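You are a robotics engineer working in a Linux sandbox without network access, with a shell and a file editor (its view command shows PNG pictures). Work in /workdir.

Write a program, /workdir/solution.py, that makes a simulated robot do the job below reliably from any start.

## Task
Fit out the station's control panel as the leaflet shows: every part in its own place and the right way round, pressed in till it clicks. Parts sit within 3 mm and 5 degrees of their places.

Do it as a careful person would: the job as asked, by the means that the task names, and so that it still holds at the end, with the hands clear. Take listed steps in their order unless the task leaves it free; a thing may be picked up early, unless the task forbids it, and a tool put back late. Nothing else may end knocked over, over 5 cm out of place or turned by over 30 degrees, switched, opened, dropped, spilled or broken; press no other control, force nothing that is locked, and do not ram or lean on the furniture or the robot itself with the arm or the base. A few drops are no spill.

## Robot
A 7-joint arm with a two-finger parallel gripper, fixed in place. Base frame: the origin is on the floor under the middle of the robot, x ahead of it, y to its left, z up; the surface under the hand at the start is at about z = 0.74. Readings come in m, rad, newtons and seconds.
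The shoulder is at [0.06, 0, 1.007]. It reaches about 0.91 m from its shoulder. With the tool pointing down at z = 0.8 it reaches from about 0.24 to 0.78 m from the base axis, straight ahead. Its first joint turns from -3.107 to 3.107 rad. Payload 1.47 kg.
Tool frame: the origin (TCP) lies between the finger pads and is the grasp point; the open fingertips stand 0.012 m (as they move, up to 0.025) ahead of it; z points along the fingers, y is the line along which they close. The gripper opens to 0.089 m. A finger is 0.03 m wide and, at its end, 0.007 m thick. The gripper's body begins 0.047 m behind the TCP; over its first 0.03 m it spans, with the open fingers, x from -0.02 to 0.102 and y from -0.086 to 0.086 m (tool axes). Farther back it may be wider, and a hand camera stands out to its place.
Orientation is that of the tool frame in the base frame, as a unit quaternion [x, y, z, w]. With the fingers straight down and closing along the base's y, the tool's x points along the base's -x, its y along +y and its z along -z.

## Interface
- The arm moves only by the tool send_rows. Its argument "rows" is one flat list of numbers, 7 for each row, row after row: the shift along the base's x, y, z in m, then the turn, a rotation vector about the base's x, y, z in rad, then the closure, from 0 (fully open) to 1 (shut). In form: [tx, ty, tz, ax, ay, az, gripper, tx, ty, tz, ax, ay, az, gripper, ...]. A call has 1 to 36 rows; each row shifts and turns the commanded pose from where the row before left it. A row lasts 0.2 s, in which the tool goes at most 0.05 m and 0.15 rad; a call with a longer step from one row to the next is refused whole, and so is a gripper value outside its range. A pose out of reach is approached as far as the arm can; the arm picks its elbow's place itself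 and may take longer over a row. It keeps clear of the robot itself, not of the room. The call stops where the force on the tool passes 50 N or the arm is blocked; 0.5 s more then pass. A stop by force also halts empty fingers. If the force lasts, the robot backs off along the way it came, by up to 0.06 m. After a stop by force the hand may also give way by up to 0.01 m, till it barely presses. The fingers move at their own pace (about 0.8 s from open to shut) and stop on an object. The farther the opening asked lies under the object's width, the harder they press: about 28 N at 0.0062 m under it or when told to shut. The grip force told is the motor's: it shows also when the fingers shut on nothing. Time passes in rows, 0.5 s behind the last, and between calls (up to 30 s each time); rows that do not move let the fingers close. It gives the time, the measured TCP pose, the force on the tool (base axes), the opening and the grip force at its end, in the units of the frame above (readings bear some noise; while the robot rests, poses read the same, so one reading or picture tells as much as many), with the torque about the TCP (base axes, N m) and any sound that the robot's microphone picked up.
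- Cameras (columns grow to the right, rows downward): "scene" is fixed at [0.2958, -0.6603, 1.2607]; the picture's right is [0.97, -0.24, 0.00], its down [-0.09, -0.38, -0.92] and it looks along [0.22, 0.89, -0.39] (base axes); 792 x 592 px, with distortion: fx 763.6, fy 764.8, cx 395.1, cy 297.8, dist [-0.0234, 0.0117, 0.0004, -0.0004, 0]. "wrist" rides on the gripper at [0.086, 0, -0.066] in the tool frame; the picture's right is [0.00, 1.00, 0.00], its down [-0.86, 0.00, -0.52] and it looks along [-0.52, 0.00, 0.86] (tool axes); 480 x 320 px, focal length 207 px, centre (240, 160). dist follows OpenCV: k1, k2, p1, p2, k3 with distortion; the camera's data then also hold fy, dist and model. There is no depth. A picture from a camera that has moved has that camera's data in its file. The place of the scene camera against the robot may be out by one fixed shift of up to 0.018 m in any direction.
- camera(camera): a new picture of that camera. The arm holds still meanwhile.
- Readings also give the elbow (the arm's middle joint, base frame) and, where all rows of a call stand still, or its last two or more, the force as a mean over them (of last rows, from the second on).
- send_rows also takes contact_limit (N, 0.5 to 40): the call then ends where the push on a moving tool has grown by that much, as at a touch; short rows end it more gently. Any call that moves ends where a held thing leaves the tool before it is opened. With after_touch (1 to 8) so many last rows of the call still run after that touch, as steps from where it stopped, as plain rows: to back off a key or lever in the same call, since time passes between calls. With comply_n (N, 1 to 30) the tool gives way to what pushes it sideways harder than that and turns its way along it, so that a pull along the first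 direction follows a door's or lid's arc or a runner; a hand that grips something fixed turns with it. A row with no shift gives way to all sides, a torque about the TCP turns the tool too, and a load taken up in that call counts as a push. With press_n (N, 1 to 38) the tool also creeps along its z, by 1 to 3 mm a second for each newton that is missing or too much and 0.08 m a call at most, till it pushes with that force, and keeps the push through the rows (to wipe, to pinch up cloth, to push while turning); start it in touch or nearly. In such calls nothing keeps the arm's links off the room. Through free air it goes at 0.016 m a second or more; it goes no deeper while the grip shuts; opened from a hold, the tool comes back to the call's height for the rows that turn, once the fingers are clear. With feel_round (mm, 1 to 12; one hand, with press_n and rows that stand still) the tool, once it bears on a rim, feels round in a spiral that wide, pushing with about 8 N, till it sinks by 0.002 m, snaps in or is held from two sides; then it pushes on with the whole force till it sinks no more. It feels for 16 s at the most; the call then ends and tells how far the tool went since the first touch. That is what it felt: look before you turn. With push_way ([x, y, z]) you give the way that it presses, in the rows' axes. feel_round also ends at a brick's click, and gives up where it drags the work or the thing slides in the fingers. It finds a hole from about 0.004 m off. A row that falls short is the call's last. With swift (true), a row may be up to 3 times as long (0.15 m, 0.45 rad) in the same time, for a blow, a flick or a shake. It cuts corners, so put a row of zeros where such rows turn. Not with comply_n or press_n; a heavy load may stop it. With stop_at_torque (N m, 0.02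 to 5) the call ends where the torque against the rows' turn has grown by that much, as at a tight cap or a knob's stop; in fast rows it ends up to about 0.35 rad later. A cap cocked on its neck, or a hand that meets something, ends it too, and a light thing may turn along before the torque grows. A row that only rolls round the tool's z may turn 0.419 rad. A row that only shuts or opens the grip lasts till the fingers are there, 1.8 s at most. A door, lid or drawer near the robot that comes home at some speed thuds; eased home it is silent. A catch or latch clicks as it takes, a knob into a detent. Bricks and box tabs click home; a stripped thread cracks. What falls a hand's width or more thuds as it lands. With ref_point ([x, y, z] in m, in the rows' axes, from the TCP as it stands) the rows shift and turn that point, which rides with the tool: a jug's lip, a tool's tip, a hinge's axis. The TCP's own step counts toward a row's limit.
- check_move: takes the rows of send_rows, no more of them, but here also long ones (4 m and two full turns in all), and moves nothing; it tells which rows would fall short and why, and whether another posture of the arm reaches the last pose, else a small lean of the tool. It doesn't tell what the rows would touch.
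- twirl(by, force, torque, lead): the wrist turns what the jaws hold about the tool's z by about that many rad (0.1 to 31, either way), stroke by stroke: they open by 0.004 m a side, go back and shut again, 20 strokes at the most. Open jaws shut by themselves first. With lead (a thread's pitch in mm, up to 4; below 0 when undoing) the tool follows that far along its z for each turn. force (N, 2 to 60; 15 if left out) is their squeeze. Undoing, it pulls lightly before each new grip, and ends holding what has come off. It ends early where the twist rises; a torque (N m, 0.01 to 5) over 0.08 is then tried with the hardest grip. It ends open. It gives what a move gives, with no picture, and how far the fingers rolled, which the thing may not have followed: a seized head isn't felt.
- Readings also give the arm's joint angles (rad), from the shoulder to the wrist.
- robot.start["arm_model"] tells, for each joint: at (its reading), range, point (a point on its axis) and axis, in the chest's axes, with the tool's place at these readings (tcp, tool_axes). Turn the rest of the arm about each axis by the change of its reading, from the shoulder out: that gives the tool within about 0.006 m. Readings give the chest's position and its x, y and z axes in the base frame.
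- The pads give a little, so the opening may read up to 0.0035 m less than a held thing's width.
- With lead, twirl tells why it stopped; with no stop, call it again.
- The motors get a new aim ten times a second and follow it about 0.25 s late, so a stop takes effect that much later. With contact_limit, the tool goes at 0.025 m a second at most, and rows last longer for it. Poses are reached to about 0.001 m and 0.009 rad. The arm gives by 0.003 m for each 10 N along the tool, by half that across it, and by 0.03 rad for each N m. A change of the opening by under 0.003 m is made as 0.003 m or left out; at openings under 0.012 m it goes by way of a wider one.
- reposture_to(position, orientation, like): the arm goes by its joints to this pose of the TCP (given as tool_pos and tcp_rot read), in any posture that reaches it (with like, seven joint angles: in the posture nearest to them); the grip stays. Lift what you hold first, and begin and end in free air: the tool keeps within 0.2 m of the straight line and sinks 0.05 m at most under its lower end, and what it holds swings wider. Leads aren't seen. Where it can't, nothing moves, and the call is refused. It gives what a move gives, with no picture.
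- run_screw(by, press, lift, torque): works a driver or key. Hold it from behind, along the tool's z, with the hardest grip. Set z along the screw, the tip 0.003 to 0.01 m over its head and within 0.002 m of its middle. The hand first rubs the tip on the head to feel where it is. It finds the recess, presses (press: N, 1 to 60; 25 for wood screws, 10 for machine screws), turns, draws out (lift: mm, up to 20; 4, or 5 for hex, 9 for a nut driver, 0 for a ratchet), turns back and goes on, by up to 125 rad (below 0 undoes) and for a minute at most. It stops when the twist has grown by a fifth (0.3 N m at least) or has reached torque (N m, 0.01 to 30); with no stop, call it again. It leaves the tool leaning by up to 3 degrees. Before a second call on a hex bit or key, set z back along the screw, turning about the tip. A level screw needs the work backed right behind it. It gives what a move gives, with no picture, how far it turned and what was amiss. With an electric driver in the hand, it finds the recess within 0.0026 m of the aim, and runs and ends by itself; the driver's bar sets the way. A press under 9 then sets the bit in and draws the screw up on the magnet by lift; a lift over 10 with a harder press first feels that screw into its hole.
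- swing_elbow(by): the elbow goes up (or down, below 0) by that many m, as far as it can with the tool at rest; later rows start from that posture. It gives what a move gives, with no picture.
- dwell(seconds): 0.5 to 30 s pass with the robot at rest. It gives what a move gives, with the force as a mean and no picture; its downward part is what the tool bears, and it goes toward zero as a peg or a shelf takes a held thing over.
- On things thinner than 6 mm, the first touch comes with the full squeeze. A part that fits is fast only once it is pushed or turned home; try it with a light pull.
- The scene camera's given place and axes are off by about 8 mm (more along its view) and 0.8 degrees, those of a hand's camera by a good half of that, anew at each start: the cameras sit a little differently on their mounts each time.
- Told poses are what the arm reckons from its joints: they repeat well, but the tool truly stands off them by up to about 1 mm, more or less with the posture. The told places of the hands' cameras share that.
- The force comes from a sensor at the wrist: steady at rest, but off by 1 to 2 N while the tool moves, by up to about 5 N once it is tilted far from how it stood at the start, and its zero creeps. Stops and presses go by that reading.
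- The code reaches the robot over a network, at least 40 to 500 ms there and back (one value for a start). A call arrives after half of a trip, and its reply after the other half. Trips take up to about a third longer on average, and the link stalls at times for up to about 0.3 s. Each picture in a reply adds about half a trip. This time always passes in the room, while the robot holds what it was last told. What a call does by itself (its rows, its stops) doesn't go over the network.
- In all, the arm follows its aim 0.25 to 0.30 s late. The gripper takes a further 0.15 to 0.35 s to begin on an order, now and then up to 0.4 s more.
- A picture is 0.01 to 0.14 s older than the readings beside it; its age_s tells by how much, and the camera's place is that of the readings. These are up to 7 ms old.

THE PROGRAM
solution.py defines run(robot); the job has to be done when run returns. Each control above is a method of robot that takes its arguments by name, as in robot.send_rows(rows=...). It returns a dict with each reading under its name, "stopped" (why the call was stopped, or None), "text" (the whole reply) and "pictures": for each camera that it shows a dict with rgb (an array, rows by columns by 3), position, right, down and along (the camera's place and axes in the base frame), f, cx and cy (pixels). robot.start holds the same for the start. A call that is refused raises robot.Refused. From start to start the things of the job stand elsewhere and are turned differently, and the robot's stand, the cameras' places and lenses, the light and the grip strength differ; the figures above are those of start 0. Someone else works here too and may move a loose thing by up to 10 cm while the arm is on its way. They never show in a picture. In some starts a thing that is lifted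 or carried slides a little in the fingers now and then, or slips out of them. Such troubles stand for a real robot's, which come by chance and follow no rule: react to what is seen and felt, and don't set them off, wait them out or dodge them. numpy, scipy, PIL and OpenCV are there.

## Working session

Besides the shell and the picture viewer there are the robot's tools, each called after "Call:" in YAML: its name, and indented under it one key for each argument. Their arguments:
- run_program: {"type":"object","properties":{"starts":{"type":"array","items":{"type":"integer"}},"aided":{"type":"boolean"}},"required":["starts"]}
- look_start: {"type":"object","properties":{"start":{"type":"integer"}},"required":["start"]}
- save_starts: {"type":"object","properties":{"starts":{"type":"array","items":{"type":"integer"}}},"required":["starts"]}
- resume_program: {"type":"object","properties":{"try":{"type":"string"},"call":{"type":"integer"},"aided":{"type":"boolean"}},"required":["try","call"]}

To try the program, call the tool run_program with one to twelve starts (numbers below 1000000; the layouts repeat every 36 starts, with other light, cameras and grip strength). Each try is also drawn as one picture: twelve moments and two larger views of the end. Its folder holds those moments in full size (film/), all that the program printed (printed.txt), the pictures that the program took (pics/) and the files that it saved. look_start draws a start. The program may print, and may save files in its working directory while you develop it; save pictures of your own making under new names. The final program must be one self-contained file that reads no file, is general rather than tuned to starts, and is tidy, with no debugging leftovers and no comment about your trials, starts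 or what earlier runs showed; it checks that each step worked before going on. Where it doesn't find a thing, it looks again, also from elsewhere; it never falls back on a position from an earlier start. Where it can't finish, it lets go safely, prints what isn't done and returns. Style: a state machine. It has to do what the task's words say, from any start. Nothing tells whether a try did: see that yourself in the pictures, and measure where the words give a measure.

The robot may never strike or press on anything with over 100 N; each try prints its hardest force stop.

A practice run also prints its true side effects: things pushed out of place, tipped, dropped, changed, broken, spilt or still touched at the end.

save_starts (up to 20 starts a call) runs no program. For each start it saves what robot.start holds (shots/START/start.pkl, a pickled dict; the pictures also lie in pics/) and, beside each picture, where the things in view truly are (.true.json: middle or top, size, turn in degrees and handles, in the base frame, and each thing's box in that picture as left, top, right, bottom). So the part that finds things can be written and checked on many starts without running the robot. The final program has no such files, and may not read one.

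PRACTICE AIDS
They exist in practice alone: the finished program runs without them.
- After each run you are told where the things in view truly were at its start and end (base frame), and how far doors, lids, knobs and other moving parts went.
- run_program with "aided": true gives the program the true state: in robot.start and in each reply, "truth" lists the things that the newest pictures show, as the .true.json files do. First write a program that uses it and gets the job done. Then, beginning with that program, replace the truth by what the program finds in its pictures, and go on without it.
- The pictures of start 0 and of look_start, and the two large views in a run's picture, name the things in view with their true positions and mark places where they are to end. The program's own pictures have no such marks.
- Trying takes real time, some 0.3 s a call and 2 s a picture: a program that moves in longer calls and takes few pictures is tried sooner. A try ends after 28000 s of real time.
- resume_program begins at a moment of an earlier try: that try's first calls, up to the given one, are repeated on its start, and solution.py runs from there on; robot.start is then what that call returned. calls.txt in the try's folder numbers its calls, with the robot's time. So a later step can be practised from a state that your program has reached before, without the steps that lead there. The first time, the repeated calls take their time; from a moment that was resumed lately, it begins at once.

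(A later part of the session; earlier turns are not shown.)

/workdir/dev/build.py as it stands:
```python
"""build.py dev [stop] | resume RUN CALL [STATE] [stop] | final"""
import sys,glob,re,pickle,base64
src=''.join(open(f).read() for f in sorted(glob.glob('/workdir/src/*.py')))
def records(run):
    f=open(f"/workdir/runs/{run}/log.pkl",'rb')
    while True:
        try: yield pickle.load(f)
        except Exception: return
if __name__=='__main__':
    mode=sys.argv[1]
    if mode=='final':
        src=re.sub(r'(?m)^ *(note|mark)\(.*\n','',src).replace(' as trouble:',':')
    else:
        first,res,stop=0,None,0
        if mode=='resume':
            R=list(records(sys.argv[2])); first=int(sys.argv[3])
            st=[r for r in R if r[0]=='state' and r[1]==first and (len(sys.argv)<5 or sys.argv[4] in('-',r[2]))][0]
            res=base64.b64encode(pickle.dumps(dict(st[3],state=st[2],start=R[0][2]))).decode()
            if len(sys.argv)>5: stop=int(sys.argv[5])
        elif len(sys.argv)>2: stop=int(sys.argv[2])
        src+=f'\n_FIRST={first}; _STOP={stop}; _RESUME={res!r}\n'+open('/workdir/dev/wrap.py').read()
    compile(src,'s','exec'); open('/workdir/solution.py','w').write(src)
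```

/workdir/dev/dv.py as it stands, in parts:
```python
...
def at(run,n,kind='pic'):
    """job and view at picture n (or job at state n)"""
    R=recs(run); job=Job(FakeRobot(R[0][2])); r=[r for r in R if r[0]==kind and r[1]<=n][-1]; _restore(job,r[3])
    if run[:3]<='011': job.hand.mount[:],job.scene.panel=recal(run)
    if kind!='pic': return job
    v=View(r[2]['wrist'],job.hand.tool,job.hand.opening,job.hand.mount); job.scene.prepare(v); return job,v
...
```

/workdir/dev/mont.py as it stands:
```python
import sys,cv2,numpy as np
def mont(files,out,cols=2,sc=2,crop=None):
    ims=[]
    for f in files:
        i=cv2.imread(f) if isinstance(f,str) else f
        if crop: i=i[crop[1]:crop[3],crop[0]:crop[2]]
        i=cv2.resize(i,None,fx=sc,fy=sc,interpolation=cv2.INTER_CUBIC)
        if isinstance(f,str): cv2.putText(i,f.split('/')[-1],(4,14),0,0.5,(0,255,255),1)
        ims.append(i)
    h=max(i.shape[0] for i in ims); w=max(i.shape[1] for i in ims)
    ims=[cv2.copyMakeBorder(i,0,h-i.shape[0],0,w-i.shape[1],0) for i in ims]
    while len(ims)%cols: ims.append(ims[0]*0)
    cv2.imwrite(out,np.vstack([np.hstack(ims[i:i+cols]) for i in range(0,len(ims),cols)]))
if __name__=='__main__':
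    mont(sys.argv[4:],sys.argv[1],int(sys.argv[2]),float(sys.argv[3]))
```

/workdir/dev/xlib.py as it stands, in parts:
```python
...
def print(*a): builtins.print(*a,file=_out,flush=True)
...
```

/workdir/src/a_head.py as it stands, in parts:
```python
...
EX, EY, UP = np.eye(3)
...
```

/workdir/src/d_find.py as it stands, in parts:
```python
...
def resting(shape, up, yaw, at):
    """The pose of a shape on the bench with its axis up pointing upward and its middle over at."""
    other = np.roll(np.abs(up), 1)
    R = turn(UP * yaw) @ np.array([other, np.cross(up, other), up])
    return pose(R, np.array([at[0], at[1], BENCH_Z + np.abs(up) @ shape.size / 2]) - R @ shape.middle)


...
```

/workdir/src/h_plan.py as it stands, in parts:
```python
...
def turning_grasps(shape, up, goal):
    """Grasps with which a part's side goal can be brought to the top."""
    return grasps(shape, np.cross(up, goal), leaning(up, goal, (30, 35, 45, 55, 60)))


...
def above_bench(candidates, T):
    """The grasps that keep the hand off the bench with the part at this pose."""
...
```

```bash
cd /workdir && cat src/i_job*; cat dev/wrap.py; cat dev/dv.py
```

```text
# ---------------------------------------------------------------- the job

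# Where to look, in the panel's frame: x, y, and for close looks the hand's turn and leans.
SURVEY = ((-0.4, -0.1), (-0.3, 0.08), (-0.17, -0.13), (0, 0.06), (0.17, -0.13), (0.3, 0.08), (0.43, -0.1))
FARTHER = ((0.5, 0.15), (0.2, 0.2), (-0.2, 0.2), (-0.5, 0.15), (0, -0.16))
CLOSE_LOOKS = ((0.06, -0.02, -1.6, (0, 0.2)), (-0.05, -0.02, -1.6, (0.45, 0.2, 0)), (0, -0.02, 0, (0, 0.2)),
               (0.05, -0.02, 1.6, (0.45, 0.2, 0)), (-0.06, -0.02, 1.6, (0, 0.2)))
MOST_SETBACKS, MOST_TROUBLES = 9, 60
ALL_SIDES = (EX, EY, UP, -UP)
ON_PANEL = (0.002, 0.002, 0.0002, 0.0005, 0.0005, 0.003)
TRIAL_SHIFTS = (0, -1.1 * MM, 1.1 * MM)


class Job:
    """The state machine.  Each state does one step, checks it, and returns the next state."""

    def __init__(self, robot):
        self.hand, self.arm = Hand(robot), Arm(robot.start)
        self.scene = Scene(self.arm.shoulder)
        self.planner = Planner(self.arm, self.scene)
        self.bearings = [0.3, -0.3, 0.9, 0.0, -0.9, 0.6]
        self.views, self.troubles = [], 0
        self.move = self.held = self.seat = self.trouble_spot = None

    def run(self, state):
        while state:
            mark(self, state)
            try:
                state = state()
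            except (Fault, self.hand.robot.Refused) as trouble:
                note('FAULT', repr(trouble))
                state = self.recover

    # ---- moving and looking

    def travel(self, goal):
        hand, fixed = self.hand, self.scene.obstacles()
        boxes, legs = hand_solids(hand.opening, FULL_OPENING * (1 - hand.closure)), None
        hand.lift_elbow()
        if self.held is not None:
            boxes = np.vstack([boxes, placed(self.move.part.solid, self.held)])
            legs = low_route(self.arm, hand.aim, goal, boxes, fixed)
            note('NO LOW ROUTE') if legs is None else None
        legs = legs or high_route(self.arm, hand.aim, goal, boxes, fixed)
        if legs is None:
            raise Fault('no clear way')
        stopped = hand.follow(legs)
        distance, angle = gap_between(hand.tool, goal)
        note('travel', len(legs), (distance, angle), hand.posture.round(2))
        if stopped or distance > 0.008 or angle > 0.06:
            raise Fault(stopped or 'fell short')

    def rise(self, by):
        if self.hand.straight(shifted(self.hand.aim, UP * by), 0.03):
            raise Fault(self.hand.reply['stopped'])

    def look(self):
        return self.scene.prepare(self.hand.picture())

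    def look_at(self, target, distance, swing=0.0, leans=(0.5, 0.35, 0.2, 0, -0.2)):
        """A list with one view of the target, or with none if the arm can't get to one."""
        tools = [viewing(target, distance, heading(target - self.arm.shoulder) + swing, lean) for lean in leans]
        postures, reached = self.arm.solve(tools)
        reached &= clearance(with_arm(self.arm, postures, hand_solids(FULL_OPENING)), self.scene.obstacles()) > 0.015
        if not reached.any():
            return []
        self.hand.set_opening(FULL_OPENING)
        self.travel(tools[np.argmax(reached)])
        return [self.look()]

    def on_panel(self, x, y):
        return carry(self.scene.panel, np.array([x, y, 0.0]))

    def check_grip(self, view):
        """Allow for a slide of the part in the fingers, and tell whether there was one."""
        held = find_slide(view, self.move.part.shape, self.held)
        if held is not None:
            self.held = held
            self.move = self.move._replace(grasp=self.move.grasp._replace(tool=inverse(held)))
        return held is not None

    def let_go(self):
        """Open the fingers and rise clear of the part."""
        part, hand = self.move.part, self.hand
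        part.pose, self.held = hand.tool @ self.held, None
        hand.set_opening(self.move.grasp.opening)
        hand.rest()
        self.rise(HOVER)

    # ---- states

    def find_panel(self):
        if not self.bearings:
            return self.finish
        hand, scene, bearing = self.hand, self.scene, self.bearings.pop(0)
        self.rise(max(BENCH_Z + 0.36 - hand.tool[2, 3], MM))
        goal = viewing(scene.shoulder + 0.5 * turn(UP * bearing) @ EX, 0.46, bearing, 0.35)
        posture = self.arm.solve([goal])[0][0]
        if not hand.reposture(goal, posture):
            for between in np.linspace(hand.posture, posture, 4)[1:]:
                T = self.arm.forward(between[None])[0][0]
                hand.reposture(shifted(T, UP * max(goal[2, 3] - T[2, 3], 0)), between)
        self.views = [hand.picture()]
        T, score = match_panel(self.views[0], scene.panel_shape)
        note('panel', T[:3, 3], score)
        if score < 0.48:
            return self.find_panel
        scene.panel = T
        return self.survey

    def survey(self):
        scene = self.scene
        for x, y in SURVEY:
            self.views += self.look_at(self.on_panel(x, y), 0.28)
        scene.panel, share = fit_mount(self.views, scene.panel_shape, scene.panel, self.hand.mount, (8, 6, 5, 4, 3, 3))
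        views = [scene.prepare(view) for view in self.views]
        scene.leaflet = find_leaflet(showing(views, self.on_panel(0, 0.17), 4), scene.panel)
        note('survey', share, None if scene.leaflet is None else (inverse(scene.panel) @ scene.leaflet)[:3, 3])
        return self.calibrate

    def calibrate(self):
        scene, wide = self.scene, list(self.views)
        for x, y, swing, leans in CLOSE_LOOKS:
            self.views += self.look_at(self.on_panel(x, y), 0.21, swing, leans)
        scene.panel, share = fit_mount(self.views[1:], scene.panel_shape, scene.panel, self.hand.mount,
                                       (6, 4, 3, 2, 2, 1.5))
        note('calibrate', share, scene.panel[:3, 3])
        if share < 0.55:
            self.hand.mount[:] = NOMINAL_MOUNT
            return self.find_panel
        scene.map_bench([scene.prepare(view) for view in wide])
        scene.locate([scene.prepare(view) for view in self.views], (EX,))
        self.views = []
        return self.choose

    def choose(self):
        scene = self.scene
        for part in scene.loose:
            if part.setbacks > MOST_SETBACKS or (part.host and part.host.given_up):
                part.give_up()
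        if not scene.loose:
            return self.finish
        part = scene.loose[0]
        if part.pose is None or any(other.last_seen is not None for other in scene.lost):
            return self.search
        self.move = self.planner.next_move(part)
        part.setbacks += 0.3 if self.move else 2
        if self.move is None:
            self.trouble_spot = part.middle
            return self.search
        return self.inspect

    def hover(self):
        part, grasp, _ = self.move
        note('move', part.name, upper_side(part.pose), 'plug' if self.move.place is None else upper_side(self.move.place), grasp.hold)
        self.hand.set_opening(grasp.opening)
        self.travel(shifted(part.pose @ grasp.tool, UP * HOVER))

    def inspect(self):
        scene, part, believed = self.scene, self.move.part, self.move.part.pose
        self.hover()
        views = [self.look()]
        scene.review(views, part)
        if not scene.refit(views, part) or any(other.last_seen is not None for other in scene.lost):
            return self.choose
        distance, angle = gap_between(believed, part.pose)
        if distance > 0.005 or angle > 0.15:
            return self.choose
        if not self.planner.works(part, self.move.grasp, part.pose):
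            return self.choose
        return self.take

    def take(self):
        (part, grasp, _), hand = self.move, self.hand
        goal = part.pose @ grasp.tool
        hand.follow([([shifted(goal, UP * 0.045), goal], 0.005)], contact_limit=6)
        note('down', 1000 * (hand.tool[:3, 3] - goal[:3, 3]), gap_between(hand.tool, goal)[1])
        if gap_between(hand.tool, goal)[0] > 3 * MM:
            raise Fault('a finger met something')
        hand.set_opening(grasp.width - 8 * MM)
        hand.rest()
        note('width', hand.opening, grasp.width, hand.reply['grasp_force'])
        if not self.is_holding():
            hand.set_opening(max(grasp.opening, hand.opening + 6 * MM))
            hand.rest()
            raise Fault('the fingers did not close on the part')
        self.held = self.centred(inverse(hand.tool) @ part.pose)
        part.pose = part.last_seen = part.former_pose = None
        self.rise(LIFT)
        return self.align if self.move.place is None else self.set_down

    def centred(self, held):
        """How a part sits once the fingers have pushed it to their middle and square to them."""
        shape = self.move.part.shape
        face = held[:3, np.argmax(np.abs(held[1, :3]))]
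        held = spun(shape, held, np.cross(face, EY) * np.sign(face[1]))
        return shifted(held, -EY * carry(held, shape.middle)[1])

    def is_holding(self):
        width = self.move.grasp.width
        return max(width - 5 * MM, MM) < self.hand.opening < width + 3.5 * MM

    def set_down(self):
        (part, _, place), hand = self.move, self.hand
        self.travel(shifted(place @ inverse(self.held), UP * LIFT))
        if self.check_grip(self.look()) and not self.planner.works(part, self.move.grasp, place):
            return self.put_away
        goal = place @ inverse(self.held)
        above = shifted(goal, UP * max(hand.aim[2, 3] - goal[2, 3] - 0.005, 3 * MM))
        if not hand.follow([([above, shifted(goal, UP * 3 * MM)], 0.005)], contact_limit=6):
            hand.straight(shifted(goal, -UP * 2 * MM), MM, contact_limit=3)
        note('placed', 1000 * (hand.tool[:3, 3] - goal[:3, 3]), bool(hand.reply['stopped']), hand.reply['wrist_force'])
        if hand.tool[2, 3] - goal[2, 3] > 6 * MM or not self.is_holding():
            raise Fault('the part did not reach the bench')
        self.let_go()
        part.pose = shifted(place, -UP * (lowest(placed(part.solid, place)) - BENCH_Z))
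        return self.choose

    def put_away(self):
        """Find a new place on the bench for the held part, to take it afresh from there."""
        part, grasp, _ = self.move
        part.setbacks += 0.5
        place = self.planner.any_place(part, grasp, self.hand.tool[:3, 3])
        if place is None or part.setbacks > 2 * MOST_SETBACKS:
            return self.finish
        self.move = Move(part, grasp, place)
        return self.set_down

    def align(self):
        """Bring the held part just over its seat, measuring both in the same picture."""
        part, hand, scene = self.move.part, self.hand, self.scene
        self.seat, assembly = scene.seat_of(part), scene.assembly(part)
        self.travel(shifted(self.seat, UP * (scene.height_round(part) + 0.012)) @ inverse(self.held))
        for _ in range(4):
            view = self.look()
            self.check_grip(view)
            if abs(self.held[2, 2]) < np.cos(0.1) or not self.planner.works(part, self.move.grasp, scene.seat_of(part)):
                self.rise(0.02)
                return self.put_away
            panel, share = fit_edges([view], assembly, scene.panel, ON_PANEL, (3, 2, 1.5),
                                     [(part.shape, view.tool @ self.held)])
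            if share > 0.4:
                self.seat = blend(scene.seat_of(part), scene.seat_of(part, panel), 0.6)
            off = inverse(self.seat) @ hand.tool @ self.held
            note('seat', 1000 * (self.seat[:3, 3] - scene.seat_of(part)[:3, 3]), share, 'off', 1000 * off[:3, 3], np.degrees(turn_of(off[:3, :3])))
            if off[2, 3] < part.depth + 6 * MM and np.linalg.norm(off[:2, 3]) < 1.5 * MM:
                break
            goal = shifted(self.seat, UP * (part.depth + 3.5 * MM)) @ inverse(self.held)
            above = shifted(goal, UP * max(hand.aim[2, 3] - goal[2, 3] - 0.005, 0))
            if hand.follow([([above, goal], 0.005)], contact_limit=6):
                raise Fault('the part met something over its seat')
        return self.plug

    def plug(self):
        """Lower the part into its socket and press ever harder till it clicks, unless it stands on the rim."""
        part, hand = self.move.part, self.hand
        goal = self.seat @ pose(None, EX * TRIAL_SHIFTS[part.misses % 3]) @ inverse(self.held)
        hand.clicked, heights = False, [np.inf]
        hand.follow([([shifted(goal, UP * (part.depth + 1.5 * MM)), shifted(goal, -UP * MM)], 0.002)], contact_limit=4)
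        note('touch', 1000 * (inverse(self.seat) @ hand.tool @ self.held)[:3, 3], hand.clicked)
        for force in 10, 18, 27, 36:
            if hand.clicked or not self.is_holding():
                break
            hand.rest(5, press_n=force, comply_n=4)
            note('press', force, 1000 * (inverse(self.seat) @ hand.tool @ self.held)[:3, 3], np.degrees(turn_of((inverse(self.seat) @ hand.tool @ self.held)[:3, :3])), hand.reply['wrist_force'], hand.clicked)
            heights.append(hand.tool[2, 3] - goal[2, 3])
            if heights[-1] > max(heights[-2] - 0.5 * MM, 2.5 * MM):
                break
        if not self.is_holding():
            raise Fault('the part has left the fingers')
        for force in force / 2, 4:
            hand.rest(3, press_n=force, comply_n=3)
        note('eased', 1000 * (inverse(self.seat) @ hand.tool @ self.held)[:3, 3], np.degrees(turn_of((inverse(self.seat) @ hand.tool @ self.held)[:3, :3])), hand.reply['wrist_force'])
        return self.release if hand.clicked else self.try_pull

    def try_pull(self):
        """No click was heard: a part that resists a light pull at its full depth is fast all the same."""
        part, hand = self.move.part, self.hand
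        deep = (hand.tool @ self.held)[2, 3] - self.seat[2, 3] < 1.5 * MM
        resists = hand.straight(shifted(hand.aim, UP * (part.depth + 0.006)), 0.002, contact_limit=9)
        note('pull', deep, resists)
        if resists and deep and self.is_holding():
            return self.release
        part.setbacks, part.misses = part.setbacks + 0.7, part.misses + 1
        self.rise(self.scene.height_round(part))
        again = part.misses % 2 or part is self.scene.card
        return self.align if again and part.setbacks < MOST_SETBACKS else self.put_away

    def release(self):
        part, scene = self.move.part, self.scene
        self.let_go()
        view = self.look()
        scene.expect([view], part)
        match = judge([view], part.shape, self.seat)[0]
        note('verify', match)
        if match < 0:
            part.lose()
        else:
            part.pose, part.fitted = scene.seat_of(part), True
        return self.choose

    def search(self):
        """Look round where something went wrong, then over the whole bench while parts are missing."""
        scene = self.scene
        wanted = [part for part in scene.lost if part.last_seen is not None or part is scene.loose[0]]
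        spots = [part.last_seen for part in wanted if part.last_seen is not None] + [self.trouble_spot]
        spot = next((spot for spot in spots if spot is not None), scene.panel[:3, 3]) * (1, 1, 0) + UP * BENCH_Z
        views = [view for swing in (0, 0.9, -0.9) for view in self.look_at(spot, 0.29, swing)]
        scene.review(views)
        for part in scene.loose:
            if part.pose is not None and np.linalg.norm(part.middle - spot) < 0.12 and showing(views, part.middle, 3):
                scene.refit(showing(views, part.middle, 3), part)
        scene.locate(views, ALL_SIDES)
        for target in sorted((self.on_panel(x, y) for x, y in SURVEY + FARTHER), key=lambda p: np.linalg.norm(p - spot)):
            if not any(part.last_seen is not None or part in wanted for part in scene.lost):
                break
            new = self.look_at(target, 0.28)
            scene.review(new)
            views += new
            scene.locate(views, ALL_SIDES)
        for part in scene.lost:
            part.last_seen, part.setbacks = None, part.setbacks + 3
        self.trouble_spot = None
        return self.choose

    def recover(self):
        """After a fault: see whether the part is still held, and back off upward."""
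        hand = self.hand
        self.troubles += 1
        if self.troubles > MOST_TROUBLES:
            return self.finish
        hand.rest(2)
        self.trouble_spot = hand.tool[:3, 3]
        if self.move:
            self.move.part.setbacks += 0.7
        if self.held is not None and not self.is_holding():
            self.move.part.last_seen, self.held = self.trouble_spot, None
        elif self.held is not None and self.move.place is not None:
            self.scene.shunned.append(self.move.place[:3, 3])
        hand.straight(shifted(hand.aim, UP * np.clip(BENCH_Z + 0.2 - hand.aim[2, 3], MM, 0.08)), 0.02)
        if self.held is not None:
            return self.align if self.move.place is None and self.move.part.setbacks < 3 else self.put_away
        return self.find_panel if self.scene.bench is None else self.search

    def finish(self):
        """Lower whatever is still held till it touches and let go of it, then take the hand clear."""
        hand = self.hand
        undone = [part.name for part in self.scene.parts if not part.fitted]
        print('Not fitted: ' + ', '.join(undone) if undone else 'The panel is fitted out.')
        if self.held is not None:
            height = lowest(placed(self.move.part.solid, hand.tool @ self.held)) - BENCH_Z
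            hand.straight(shifted(hand.aim, -UP * (height + MM)), 0.004, contact_limit=4)
            hand.set_opening(self.move.grasp.opening)
            hand.rest()
        hand.straight(shifted(hand.aim, UP * np.clip(BENCH_Z + 0.25 - hand.aim[2, 3], MM, 0.15)), 0.03)
        return None


def run(robot):
    job = Job(robot)
    job.run(job.find_panel)


# ================= development harness
import pickle as _pk, time as _tm, traceback as _tb, base64 as _b64
_out=open('out.txt','w'); _log=open('log.pkl','wb'); _N=[_FIRST]; _T0=_tm.time(); _CLK=[0]
def _f(x):
    if isinstance(x,(float,np.floating)): return f'{x:.4g}' if abs(x)<0.1 else f'{x:.2f}'
    if isinstance(x,(tuple,list,np.ndarray)): return '['+' '.join(_f(y) if not isinstance(y,(float,np.floating)) else f'{round(float(y),3):g}' for y in x)+']'
    return str(x)
def note(*a): print('   ',*map(_f,a),file=_out,flush=True)
def _snap(job):
    s=job.scene; P=s.parts
    return dict(parts=[{k:v for k,v in vars(p).items() if k not in('shape','host','solid','seat','depth','name','colour')} for p in P],
        scene={k:getattr(s,k) for k in('panel','leaflet','holder','bench','gain','shunned')},mount=job.hand.mount.copy(),closure=job.hand.closure,aim=job.hand.aim,
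        job={k:v for k,v in vars(job).items() if k not in('hand','arm','scene','planner','views','move')},
        move=job.move and (P.index(job.move.part),tuple(job.move.grasp),job.move.place),reply={k:v for k,v in job.hand.reply.items() if k not in('pictures','truth')})
def _restore(job,d):
    for p,v in zip(job.scene.parts,d['parts']): vars(p).update(v)
    vars(job.scene).update(d['scene']); job.hand.mount[:]=d['mount']; job.hand.closure=d['closure']; vars(job).update(d['job']); job.hand.reply=d['reply']; job.hand.aim=d['aim']
    if d['move']: job.move=Move(job.scene.parts[d['move'][0]],Grasp(*d['move'][1]),d['move'][2])
def mark(job,state):
    print(f'#{_N[0]} {state.__name__} t={_CLK[0]:.0f} real={_tm.time()-_T0:.0f}',file=_out,flush=True)
    _pk.dump(('state',_N[0],state.__name__,_snap(job)),_log); _log.flush()
    if _STOP and state.__name__=='choose' and sum(p.fitted for p in job.scene.parts)>=_STOP: raise SystemExit
class _Rob:
    def __init__(s,r): s.r=r; s.start=r.start; s.Refused=r.Refused; s.job=None
    def __getattr__(s,name):
        def f(**k):
            _N[0]+=1; r=getattr(s.r,name)(**k); _CLK[0]=r.get('clock',_CLK[0])
            if name=='camera':
                _pk.dump(('pic',_N[0],r['pictures'],_snap(s.job)),_log); _log.flush()
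            else: _pk.dump(('call',_N[0],name,k,{a:b for a,b in r.items() if a not in('pictures','truth')}),_log)
            if r.get('heard') and r['heard']!='snap': note('SOUND',r['heard'])
            return r
        return f
def run(robot):
    rob=_Rob(robot); snap=_RESUME and _pk.loads(_b64.b64decode(_RESUME))
    if snap: rob.start=snap['start']
    _pk.dump(('start',0,{k:v for k,v in rob.start.items() if k!='pictures'}),_log)
    job=rob.job=Job(rob); state='find_panel'
    if snap: _restore(job,snap); state=snap['state']
    try: job.run(getattr(job,state))
    except SystemExit: pass
    except Exception: print(_tb.format_exc(),file=_out,flush=True); raise
    finally: _log.flush()
import sys,pickle,json,time,glob,os
sys.path.insert(0,'/workdir/dev')
from mont import mont
def note(*a): print(*[np.round(x,3).tolist() if isinstance(x,(float,np.ndarray,np.floating,tuple)) else x for x in a])
for _f in sorted(glob.glob('/workdir/src/*.py')): exec(compile(open(_f).read(),_f,'exec'))
np.set_printoptions(suppress=True,precision=4,linewidth=170)
def mkview(r,mount,cam='wrist'):
    st=r.get('state',r); p=r['pictures'][cam]
    if cam=='scene':
        p=dict(p); K=np.array([[p['f'],0,p['cx']],[0,p['fy'],p['cy']],[0,0,1]]); K2=K.copy(); K2[1,1]=p['f']
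        p['rgb']=cv2.undistort(p['rgb'],K,np.array(p['dist']),None,K2)
    return View(p,pose(Rotation.from_quat(st['tcp_rot']).as_matrix(),st['tool_pos']),st['gripper_width'],mount)
def draw(v,items,sc=3,crop=None,found=False,gamma=0.75,blockers=()):
    im=cv2.resize((255*(np.clip(v.raw,0,255)/255)**gamma).astype(np.uint8)[...,::-1],None,fx=sc,fy=sc,interpolation=cv2.INTER_CUBIC); im=np.ascontiguousarray(im); P=[]
    for sh,T in items:
        o=Outline(v,sh,T,blockers)
        if not len(o.points): continue
        px=v.project(carry(T,o.points))[0]; P.append(px)
        o.search(T,2); e=o.errors(T)[0]
        for q,ee,tr in zip(px,e,o.trust):
            cv2.circle(im,tuple(int(round(a)) for a in (q+.5)*sc-.5),1 if sc>2 else 0,(0,255,0) if abs(ee)<0.7 and tr>0.1 else (255,0,255),-1)
    if crop and P:
        c=(np.vstack(P).min(0)+np.vstack(P).max(0))/2*sc; im=cv2.getRectSubPix(im,(crop,crop),(float(round(c[0]))+.5,float(round(c[1]))+.5))
    return im
def fit_dims(groups,shape,iters=(3,2,2,1.5,1.5),free_mount=None,on_bench=True):
    """groups: list of [views,T]; frees all box faces; returns lo,hi offsets"""
    B=len(shape.lo); N=6*B+6*len(groups)+6
    tot=np.zeros(6*B)
    for reach in iters:
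        H=np.zeros((N,N)); g=np.zeros(N)
        for gi,(views,T) in enumerate(groups):
            for v in views:
                o=Outline(v,shape,T,(),on_bench)
                if len(o.points)<5: continue
                o.search(T,reach); e,w_,gr=o.errors(T); w=o.trust*robust(e,1.2*reach)
                J=np.zeros((len(e),N)); gl=gr@T[:3,:3]; side=shape.edge_side[o.index]; ow=shape.edge_owner[o.index]
                for k in range(3):
                    m=np.flatnonzero(side[:,k]!=0); J[m,ow[m]*6+k+3*(side[m,k]>0)]=gl[m,k]
                J[:,6*B+6*gi:6*B+6*gi+6]=np.c_[gr,np.cross(w_-T[:3,3],gr)]
                if free_mount is not None:
                    lo=carry(inverse(v.camera),w_); lg=gr@v.camera[:3,:3]; J[:,-6:]=np.c_[-lg,-np.cross(lo,lg)]
                H+=J.T@(J*w[:,None]); g+=J.T@(w*e)
        info=np.diag(H)[:6*B].copy()
        pr=np.r_[np.full(6*B,1/0.002**2),np.full(N-6*B,1/0.05**2)]
        if free_mount is not None:
            for gi in range(len(groups)): pr[6*B+6*gi+2:6*B+6*gi+5]=1e14
        g[:6*B]+=pr[:6*B]*tot
        s=-np.linalg.solve(H+np.diag(pr),g); tot+=s[:6*B]; d=s[:6*B].reshape(B,2,3)
        thin=(shape.hi-shape.lo)<0.2*MM; d[:,0][thin]=d[:,1][thin]
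        shape.lo+=d[:,0]; shape.hi+=d[:,1]
        sd=shape.edge_side; shape.edge_point+=np.where(sd<0,d[shape.edge_owner,0],0)+np.where(sd>0,d[shape.edge_owner,1],0)
        for gi,gp in enumerate(groups): gp[1]=nudged(gp[1],s[6*B+6*gi:6*B+6*gi+6],gp[1][:3,3])
        if free_mount is not None: free_mount[:]=free_mount@pose(turn(s[-3:]),s[-6:-3])
    sg=(1/np.sqrt(info+1)).reshape(B,2,3)
    for b in range(B):
        print(b,COLOUR_NAMES[shape.colour[b]],' | '.join(' '.join(f'{a[b,k]*1000:7.2f}'+('?' if sg[b,j,k]>0.0004 else ' ') for j,a in enumerate((shape.lo,shape.hi))) for k in range(3)))
from build import records
_W=open('/workdir/dev/wrap.py').read(); exec(_W[_W.index('def _restore'):_W.index('def mark')])
def mark(*a): pass
_RC={}
def recs(run):
    if run not in _RC: _RC[run]=list(records(run))
    return _RC[run]
class FakeRobot:
    class Refused(Exception): pass
    def __init__(s,st): s.start=st
def at(run,n,kind='pic'):
    """job and view at picture n (or job at state n)"""
    R=recs(run); job=Job(FakeRobot(R[0][2])); r=[r for r in R if r[0]==kind and r[1]<=n][-1]; _restore(job,r[3])
    if run[:3]<='011': job.hand.mount[:],job.scene.panel=recal(run)
    if kind!='pic': return job
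    v=View(r[2]['wrist'],job.hand.tool,job.hand.opening,job.hand.mount); job.scene.prepare(v); return job,v
def tool_of(r): return pose(Rotation.from_quat(r['tcp_rot']).as_matrix(),r['tool_pos'])
_CAL={}
def recal(run):
    if run not in _CAL:
        R=recs(run); s=[r for r in R if r[0]=='state' and r[2]=='choose'][0][3]; m=NOMINAL_MOUNT@s['mount']
        V=[View(r[2]['wrist'],tool_of(r[3]['reply']),0.0888,m) for r in R if r[0]=='pic' and 3<r[1]<28]
        _CAL[run]=m,fit_mount(V,panel_shape(),s['scene']['panel'],m,(3,2,2,1.5,1.5))[0]
    return _CAL[run]
```

```bash
cd /workdir && cat dev/t10.py; cat dev/pic.py; cat dev/seg.sh; ls runs | tail -30; ls runs/018_start55; bash dev/seg.sh 018_start55 560 640 | cut -c1-170 | head -90
```

```text
from dv import *
import dv
dv.note=lambda *a:None
cal=pickle.load(open('dev/cal.pkl','rb'))
for s in map(int,sys.argv[1:]):
    P,mount=cal[s]
    d=pickle.load(open(f'shots/{s}/start.pkl','rb')); arm=Arm(d)
    fn=f'dev/scene{s}.pkl'
    if not os.path.exists(fn):
        L=pickle.load(open(f'runs/009_start{s}/log.pkl','rb')); V=[mkview(r,mount) for t,r in L]
        sc=Scene(arm.shoulder); sc.panel=P
        for v in V: sc.prepare(v)
        sc.leaflet=find_leaflet([V[i] for i in (0,2,4,6)],P)
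        for v in V: sc.prepare(v)
        sc.map_bench(V[:8])
        for v in V: sc.prepare(v)
        sc.locate(V,(EX,)); pickle.dump(sc,open(fn,'wb'))
    sc=pickle.load(open(fn,'rb')); pl=Planner(arm,sc); print('start',s,[p.name for p in sc.lost])
    tt=n=0
    for p in sc.parts:
        if p.pose is None: p.pose=sc.seat_of(p); p.fitted=True; continue
        for k in range(5):
            t=time.time(); m=pl.next_move(p)
            if m is None: print(p.name,'STUCK'); break
            T=m.part.pose@m.grasp.tool; lean=np.degrees(np.arcsin(T[2,0])); tt+=time.time()-t
            txt=('' if m.part is p else '['+m.part.name+']')+f'{lean:.0f}/{m.grasp.hold:.1f}'
            if m.place is None:
                print(f'P{m.grasp.tool[0,0]:.0f}',end='; '); break
            q=arm.solve([m.place@m.grasp.tool])[0][0]
            print(('T' if upper_side(m.place)[2]>0 else 'F')+txt+f'({q[6]:.1f})',end=' '); m.part.pose=m.place; n+=1
        p.pose=sc.seat_of(p); p.fitted=True
    print('moves',n,'time',round(tt))
from dv import *
ims=[]
for a in sys.argv[1:]:
    run,n=a.split(':'); job,v=at(run,int(n)); p=job.move.part
    T=v.tool@job.held if job.held is not None else p.pose
    im=draw(v,[] if T is None else [(p.shape,T)],2); cv2.putText(im,a,(4,16),0,0.6,(0,255,255),1); ims.append(im)
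mont(ims,'v/a.png',2,1)
#!/bin/bash
# seg.sh RUN FROM TO
awk -v a=$2 -v b=$3 '/^#/{n=substr($1,2)+0} n>=a&&n<b' /workdir/runs/$1/out.txt | grep -v ' choose t=' | sed -E 's/ real=[0-9]+//; s/^ +/ /; s/([0-9]\.[0-9][0-9])[0-9]/\1/g' | cut -c1-220
012_start0
013_start1
014_start40
014_start41
014_start43
014_start44
014_start46
014_start47
014_start49
014_start50
015_start40
016_start40
016_start41
016_start43
016_start44
016_start46
016_start47
016_start49
016_start50
017_start40
018_start1
018_start2
018_start44
018_start46
018_start50
018_start52
018_start53
018_start54
018_start55
018_start56
calls.txt
film
film.png
log.pkl
out.txt
pics
printed.txt
solution.py
#561 plug t=1157
 touch [-0.30 -0.11 7.69] False
 press 10 [-0.20 0.16 5.19] [-0.15 0.01 -0.24] [-3.7 -2.9 9.1] False
 press 18 [-0.16 -0.11 -0.31] [-0.04 0.05 -0.24] [-5.3 -4.1 16.1] True
 eased [-0.11 -0.20 -0.30] [0.31 0.08 -0.24] [1.4 1.3 2.9]
#566 release t=1164
 verify 2.91
#569 inspect t=1167
 move yellow fuse carrier [1 0 0] [0 0 1] 1.21
 travel 1 [0.00 0.00] [0.09 0.79 0.22 1.33 -0.2 1.66 -0.04]
 ways [0.91 0.6 0.6 0.91]
 refit yellow fuse carrier [0.00 0.01] [1 0 0] 2.76 0.91
#571 take t=1171
 down [-0.32 -0.34 0.26] 0.00024
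 width 0.029 0.03 22.20
#574 set_down t=1178
 travel 3 [0.11 1.94] [0.24 0.87 0.1 1.23 -0.26 1.65 0.35]
 FAULT Fault('stopped in row 5: the held thing left the tool; the commanded pose is now the measured one')
#575 recover t=1180
#577 search t=1183
 travel 1 [0 0.00] [0.05 -0.15 0.16 2.42 0.04 0.53 -0.03]
 travel 1 [0 0.00] [0.05 -0.04 -0.13 2.28 0.65 0.81 -1.62]
 travel 1 [0 0.00] [0.24 -0.04 0.25 2.29 -0.65 0.8 1.62]
 refit white fuse carrier [0 0.02] [1 0 0] 2.23 0.90
 locate yellow fuse carrier [0.57 0.08 0.76] [-0 -0 -1] 1.96 0.84
#583 inspect t=1193
 move yellow fuse carrier [-0 -0 -1] [-0 -0 -1] 2.31
 travel 1 [0 0.00] [0.01 0.36 0.17 2.02 -0.09 0.77 1.22]
 ways [0.88 0.74 0.74 0.88]
 refit yellow fuse carrier [0 0.00] [-0 -0 -1] 2.40 0.88
#585 take t=1197
 down [-0.66 0.16 -0.12] 0.00946
 width 0.013 0.01 21.70
#588 set_down t=1204
 travel 2 [0.00 0.00] [0.11 0.62 0.08 1.7 -0.07 0.83 1.53]
 grip 0.58 [0.11 -0.19 -0.53] 1.69 [0.78 0.59 0.44] 
 placed [0.05 0.04 -0.35] True [-0.3 -0.2 0.3]
#594 inspect t=1213
 move yellow fuse carrier [-0 -0 -1] [-0 -0 -1] 2.31
 travel 1 [0.00 0.00] [0.12 0.57 0.08 1.67 -0.06 0.9 1.52]
 refit yellow fuse carrier [0.00 0.00] [-0 -0 -1] 2.34 0.88
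#596 take t=1215
 down [0.28 0.33 0.53] 0.00196
 width 0.013 0.01 22.30
#599 set_down t=1221
 travel 2 [0.00 0.00] [0.12 0.62 0.07 1.7 -0.05 0.83 1.52]
 grip 0.61 [0.32 -0.19 -0.89] 1.40 [0.85 0.7 0.3] 
 placed [0.55 0.09 0.19] True [-0.5 -0.1 0.4]
#605 inspect t=1230
 move yellow fuse carrier [-0 -0 -1] [-0 -0 -1] 2.31
 travel 1 [0 0.01] [0.12 0.58 0.06 1.66 -0.04 0.91 1.51]
 ways [0.87 0.69 0.69 0.87]
 refit yellow fuse carrier [0.00 0.00] [-0 -0 -1] 2.32 0.87
#607 take t=1232
 down [-0.21 -0.13 -0.07] 0.00815
 width 0.01 0.01 21.70
#610 set_down t=1239
 travel 2 [0 0.00] [0.13 0.62 0.05 1.7 -0.04 0.83 1.52]
 grip 0.77 [0.24 -0.00 -1.03] 0.75 [0.75 0.61 0.27] 
 placed [-0.21 0.18 -0.10] True [-0.4 0 0.7]
#616 inspect t=1247
 move yellow fuse carrier [-0 -0 -1] [-0 -0 -1] 2.31
 travel 1 [0 0.00] [0.14 0.57 0.05 1.68 -0.03 0.89 1.51]
 refit yellow fuse carrier [0 0.00] [-0 -0 -1] 2.39 0.89
#618 take t=1249
 down [-0.15 -0.01 -0.04] 0.00669
 width 0.013 0.01 21.80
#621 set_down t=1255
 travel 2 [0.00 0.00] [0.15 0.62 0.04 1.69 -0.04 0.84 1.51]
 grip 0.40 [0.35 0.09 -0.77] 0.61 [0.86 0.79 0.48] 
 placed [0.50 0.68 -0.23] True [0 -0.3 0.8]
#627 inspect t=1265
 move yellow fuse carrier [-0 -0 -1] [-0 -0 -1] 2.31
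 travel 1 [0 0.00] [0.15 0.56 0.04 1.69 -0.02 0.89 1.5]
 ways [0.89 0.77 0.77 0.89]
 refit yellow fuse carrier [0.00 0.00] [-0 -0 -1] 2.33 0.89
#629 take t=1267
 down [-0.10 0.53 0.20] 0.00457
 width 0.013 0.01 22.30
#632 set_down t=1273
 travel 2 [0.00 0.00] [0.16 0.62 0.03 1.69 -0.02 0.83 1.5]
 grip 0.68 [0.35 -0.00 -1.12] 1.08 [0.83 0.76 0.46] 
 placed [-0.03 0.39 0.11] True [-0.5 0 0.8]
#638 inspect t=1282
 move yellow fuse carrier [-0 -0 -1] [-0 -0 -1] 2.31
 travel 1 [0.00 0.00] [0.16 0.57 0.02 1.68 -0.01 0.89 1.5]
 ways [0.88 0.7 0.7 0.88]
 refit yellow fuse carrier [0 0.00] [-0 -0 -1] 2.36 0.88
```

```bash
cd /workdir && rm -f v/a.png && python dev/pic.py 018_start55:584 018_start55:595 018_start55:582 018_start55:592 && cat > dev/t30.py <<'E'
from dv import *
import dv
dv.note=lambda *a:None
job=at('018_start55',583,'state'); sc=job.scene; pl=job.planner
names={0:'+x',1:'+y',2:'+z'}
for p in [sc.parts[i] for i in (0,1,2,5,6,11,15)]:
    for up in EX,EY,-UP:
        out=[]
        for goal in (EX,-EX,EY,-EY,UP):
            if abs(goal@up)>0.5: continue
            g=turning_grasps(p.shape,up,goal); n0=len(g)
            g=above_bench(g,resting(p.shape,up,0,(0,0))); n1=len(g)
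            g=g and above_bench(g,resting(p.shape,goal,0,(0,0)))
            out.append((tuple(goal.astype(int).tolist()),n0,n1,len(g),round(max([x.hold for x in g] or [0]),1)))
        print(p.name[:14],up,out)
E
python dev/t30.py
```

```text
power module [1. 0. 0.] [((0, 1, 0), 1792, 1282, 844, np.float64(2.6)), ((0, -1, 0), 1792, 1282, 844, np.float64(2.6)), ((0, 0, 1), 1876, 1332, 944, np.float64(2.6))]
power module [0. 1. 0.] [((1, 0, 0), 1792, 1350, 844, np.float64(2.6)), ((-1, 0, 0), 1792, 1350, 844, np.float64(2.6)), ((0, 0, 1), 1344, 1080, 786, np.float64(2.6))]
power module [-0. -0. -1.] [((1, 0, 0), 1568, 1214, 834, np.float64(2.6)), ((-1, 0, 0), 1568, 1214, 834, np.float64(2.6)), ((0, 1, 0), 1288, 994, 758, np.float64(2.6)), ((0, -1, 0), 1288, 994, 758, np.float64(2.6))]
processor modu [1. 0. 0.] [((0, 1, 0), 1792, 1270, 822, np.float64(2.6)), ((0, -1, 0), 1792, 1270, 822, np.float64(2.6)), ((0, 0, 1), 1568, 1216, 842, np.float64(2.6))]
processor modu [0. 1. 0.] [((1, 0, 0), 1792, 1340, 822, np.float64(2.6)), ((-1, 0, 0), 1792, 1340, 822, np.float64(2.6)), ((0, 0, 1), 1596, 1246, 924, np.float64(2.6))]
processor modu [-0. -0. -1.] [((1, 0, 0), 1568, 1222, 842, np.float64(2.6)), ((-1, 0, 0), 1568, 1222, 842, np.float64(2.6)), ((0, 1, 0), 1288, 1000, 764, np.float64(2.6)), ((0, -1, 0), 1288, 1000, 764, np.float64(2.6))]
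input module [1. 0. 0.] [((0, 1, 0), 2100, 892, 546, np.float64(2.6)), ((0, -1, 0), 2100, 892, 546, np.float64(2.6)), ((0, 0, 1), 2044, 900, 604, np.float64(2.6))]
input module [0. 1. 0.] [((1, 0, 0), 2100, 1568, 546, np.float64(2.6)), ((-1, 0, 0), 2100, 1568, 546, np.float64(2.6)), ((0, 0, 1), 1344, 1084, 790, np.float64(2.6))]
input module [-0. -0. -1.] [((1, 0, 0), 1904, 1466, 588, np.float64(2.6)), ((-1, 0, 0), 1904, 1466, 588, np.float64(2.6)), ((0, 1, 0), 1288, 994, 762, np.float64(2.6)), ((0, -1, 0), 1288, 994, 762, np.float64(2.6))]
end module [1. 0. 0.] [((0, 1, 0), 2076, 724, 454, np.float64(2.4)), ((0, -1, 0), 2076, 724, 454, np.float64(2.4)), ((0, 0, 1), 2004, 660, 360, np.float64(2.2))]
end module [0. 1. 0.] [((1, 0, 0), 2076, 1580, 454, np.float64(2.4)), ((-1, 0, 0), 2076, 1580, 454, np.float64(2.4)), ((0, 0, 1), 2100, 1602, 1006, np.float64(2.6))]
end module [-0. -0. -1.] [((1, 0, 0), 2004, 876, 208, np.float64(2.0)), ((-1, 0, 0), 2004, 876, 208, np.float64(2.0)), ((0, 1, 0), 1932, 922, 590, np.float64(2.6)), ((0, -1, 0), 1932, 922, 590, np.float64(2.6))]
terminal block [1. 0. 0.] [((0, 1, 0), 1852, 240, 96, np.float64(1.7)), ((0, -1, 0), 1852, 240, 96, np.float64(1.7)), ((0, 0, 1), 1400, 104, 12, np.float64(1.4))]
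terminal block [0. 1. 0.] [((1, 0, 0), 1852, 1026, 96, np.float64(1.7)), ((-1, 0, 0), 1852, 1026, 96, np.float64(1.7)), ((0, 0, 1), 1940, 1090, 362, np.float64(2.2))]
terminal block [-0. -0. -1.] [((1, 0, 0), 1400, 160, 0, 0), ((-1, 0, 0), 1400, 160, 0, 0), ((0, 1, 0), 1940, 372, 156, np.float64(1.9)), ((0, -1, 0), 1940, 372, 156, np.float64(1.9))]
relay 1 [1. 0. 0.] [((0, 1, 0), 1920, 532, 150, np.float64(1.9)), ((0, -1, 0), 1920, 532, 150, np.float64(1.9)), ((0, 0, 1), 2016, 584, 388, np.float64(2.1))]
relay 1 [0. 1. 0.] [((1, 0, 0), 1920, 794, 150, np.float64(1.9)), ((-1, 0, 0), 1920, 794, 150, np.float64(1.9)), ((0, 0, 1), 2100, 912, 602, np.float64(2.6))]
relay 1 [-0. -0. -1.] [((1, 0, 0), 2016, 1124, 248, np.float64(2.1)), ((-1, 0, 0), 2016, 1124, 248, np.float64(2.1)), ((0, 1, 0), 2100, 1160, 392, np.float64(2.4)), ((0, -1, 0), 2100, 1160, 392, np.float64(2.4))]
purple fuse ca [1. 0. 0.] [((0, 1, 0), 1756, 164, 46, np.float64(1.6)), ((0, -1, 0), 1756, 164, 46, np.float64(1.6)), ((0, 0, 1), 1388, 80, 12, np.float64(1.3))]
purple fuse ca [0. 1. 0.] [((1, 0, 0), 1756, 810, 46, np.float64(1.6)), ((-1, 0, 0), 1756, 810, 46, np.float64(1.6)), ((0, 0, 1), 1840, 848, 284, np.float64(2.0))]
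purple fuse ca [-0. -0. -1.] [((1, 0, 0), 1388, 148, 0, 0), ((-1, 0, 0), 1388, 148, 0, 0), ((0, 1, 0), 1840, 320, 102, np.float64(1.9)), ((0, -1, 0), 1840, 320, 102, np.float64(1.9))]
```

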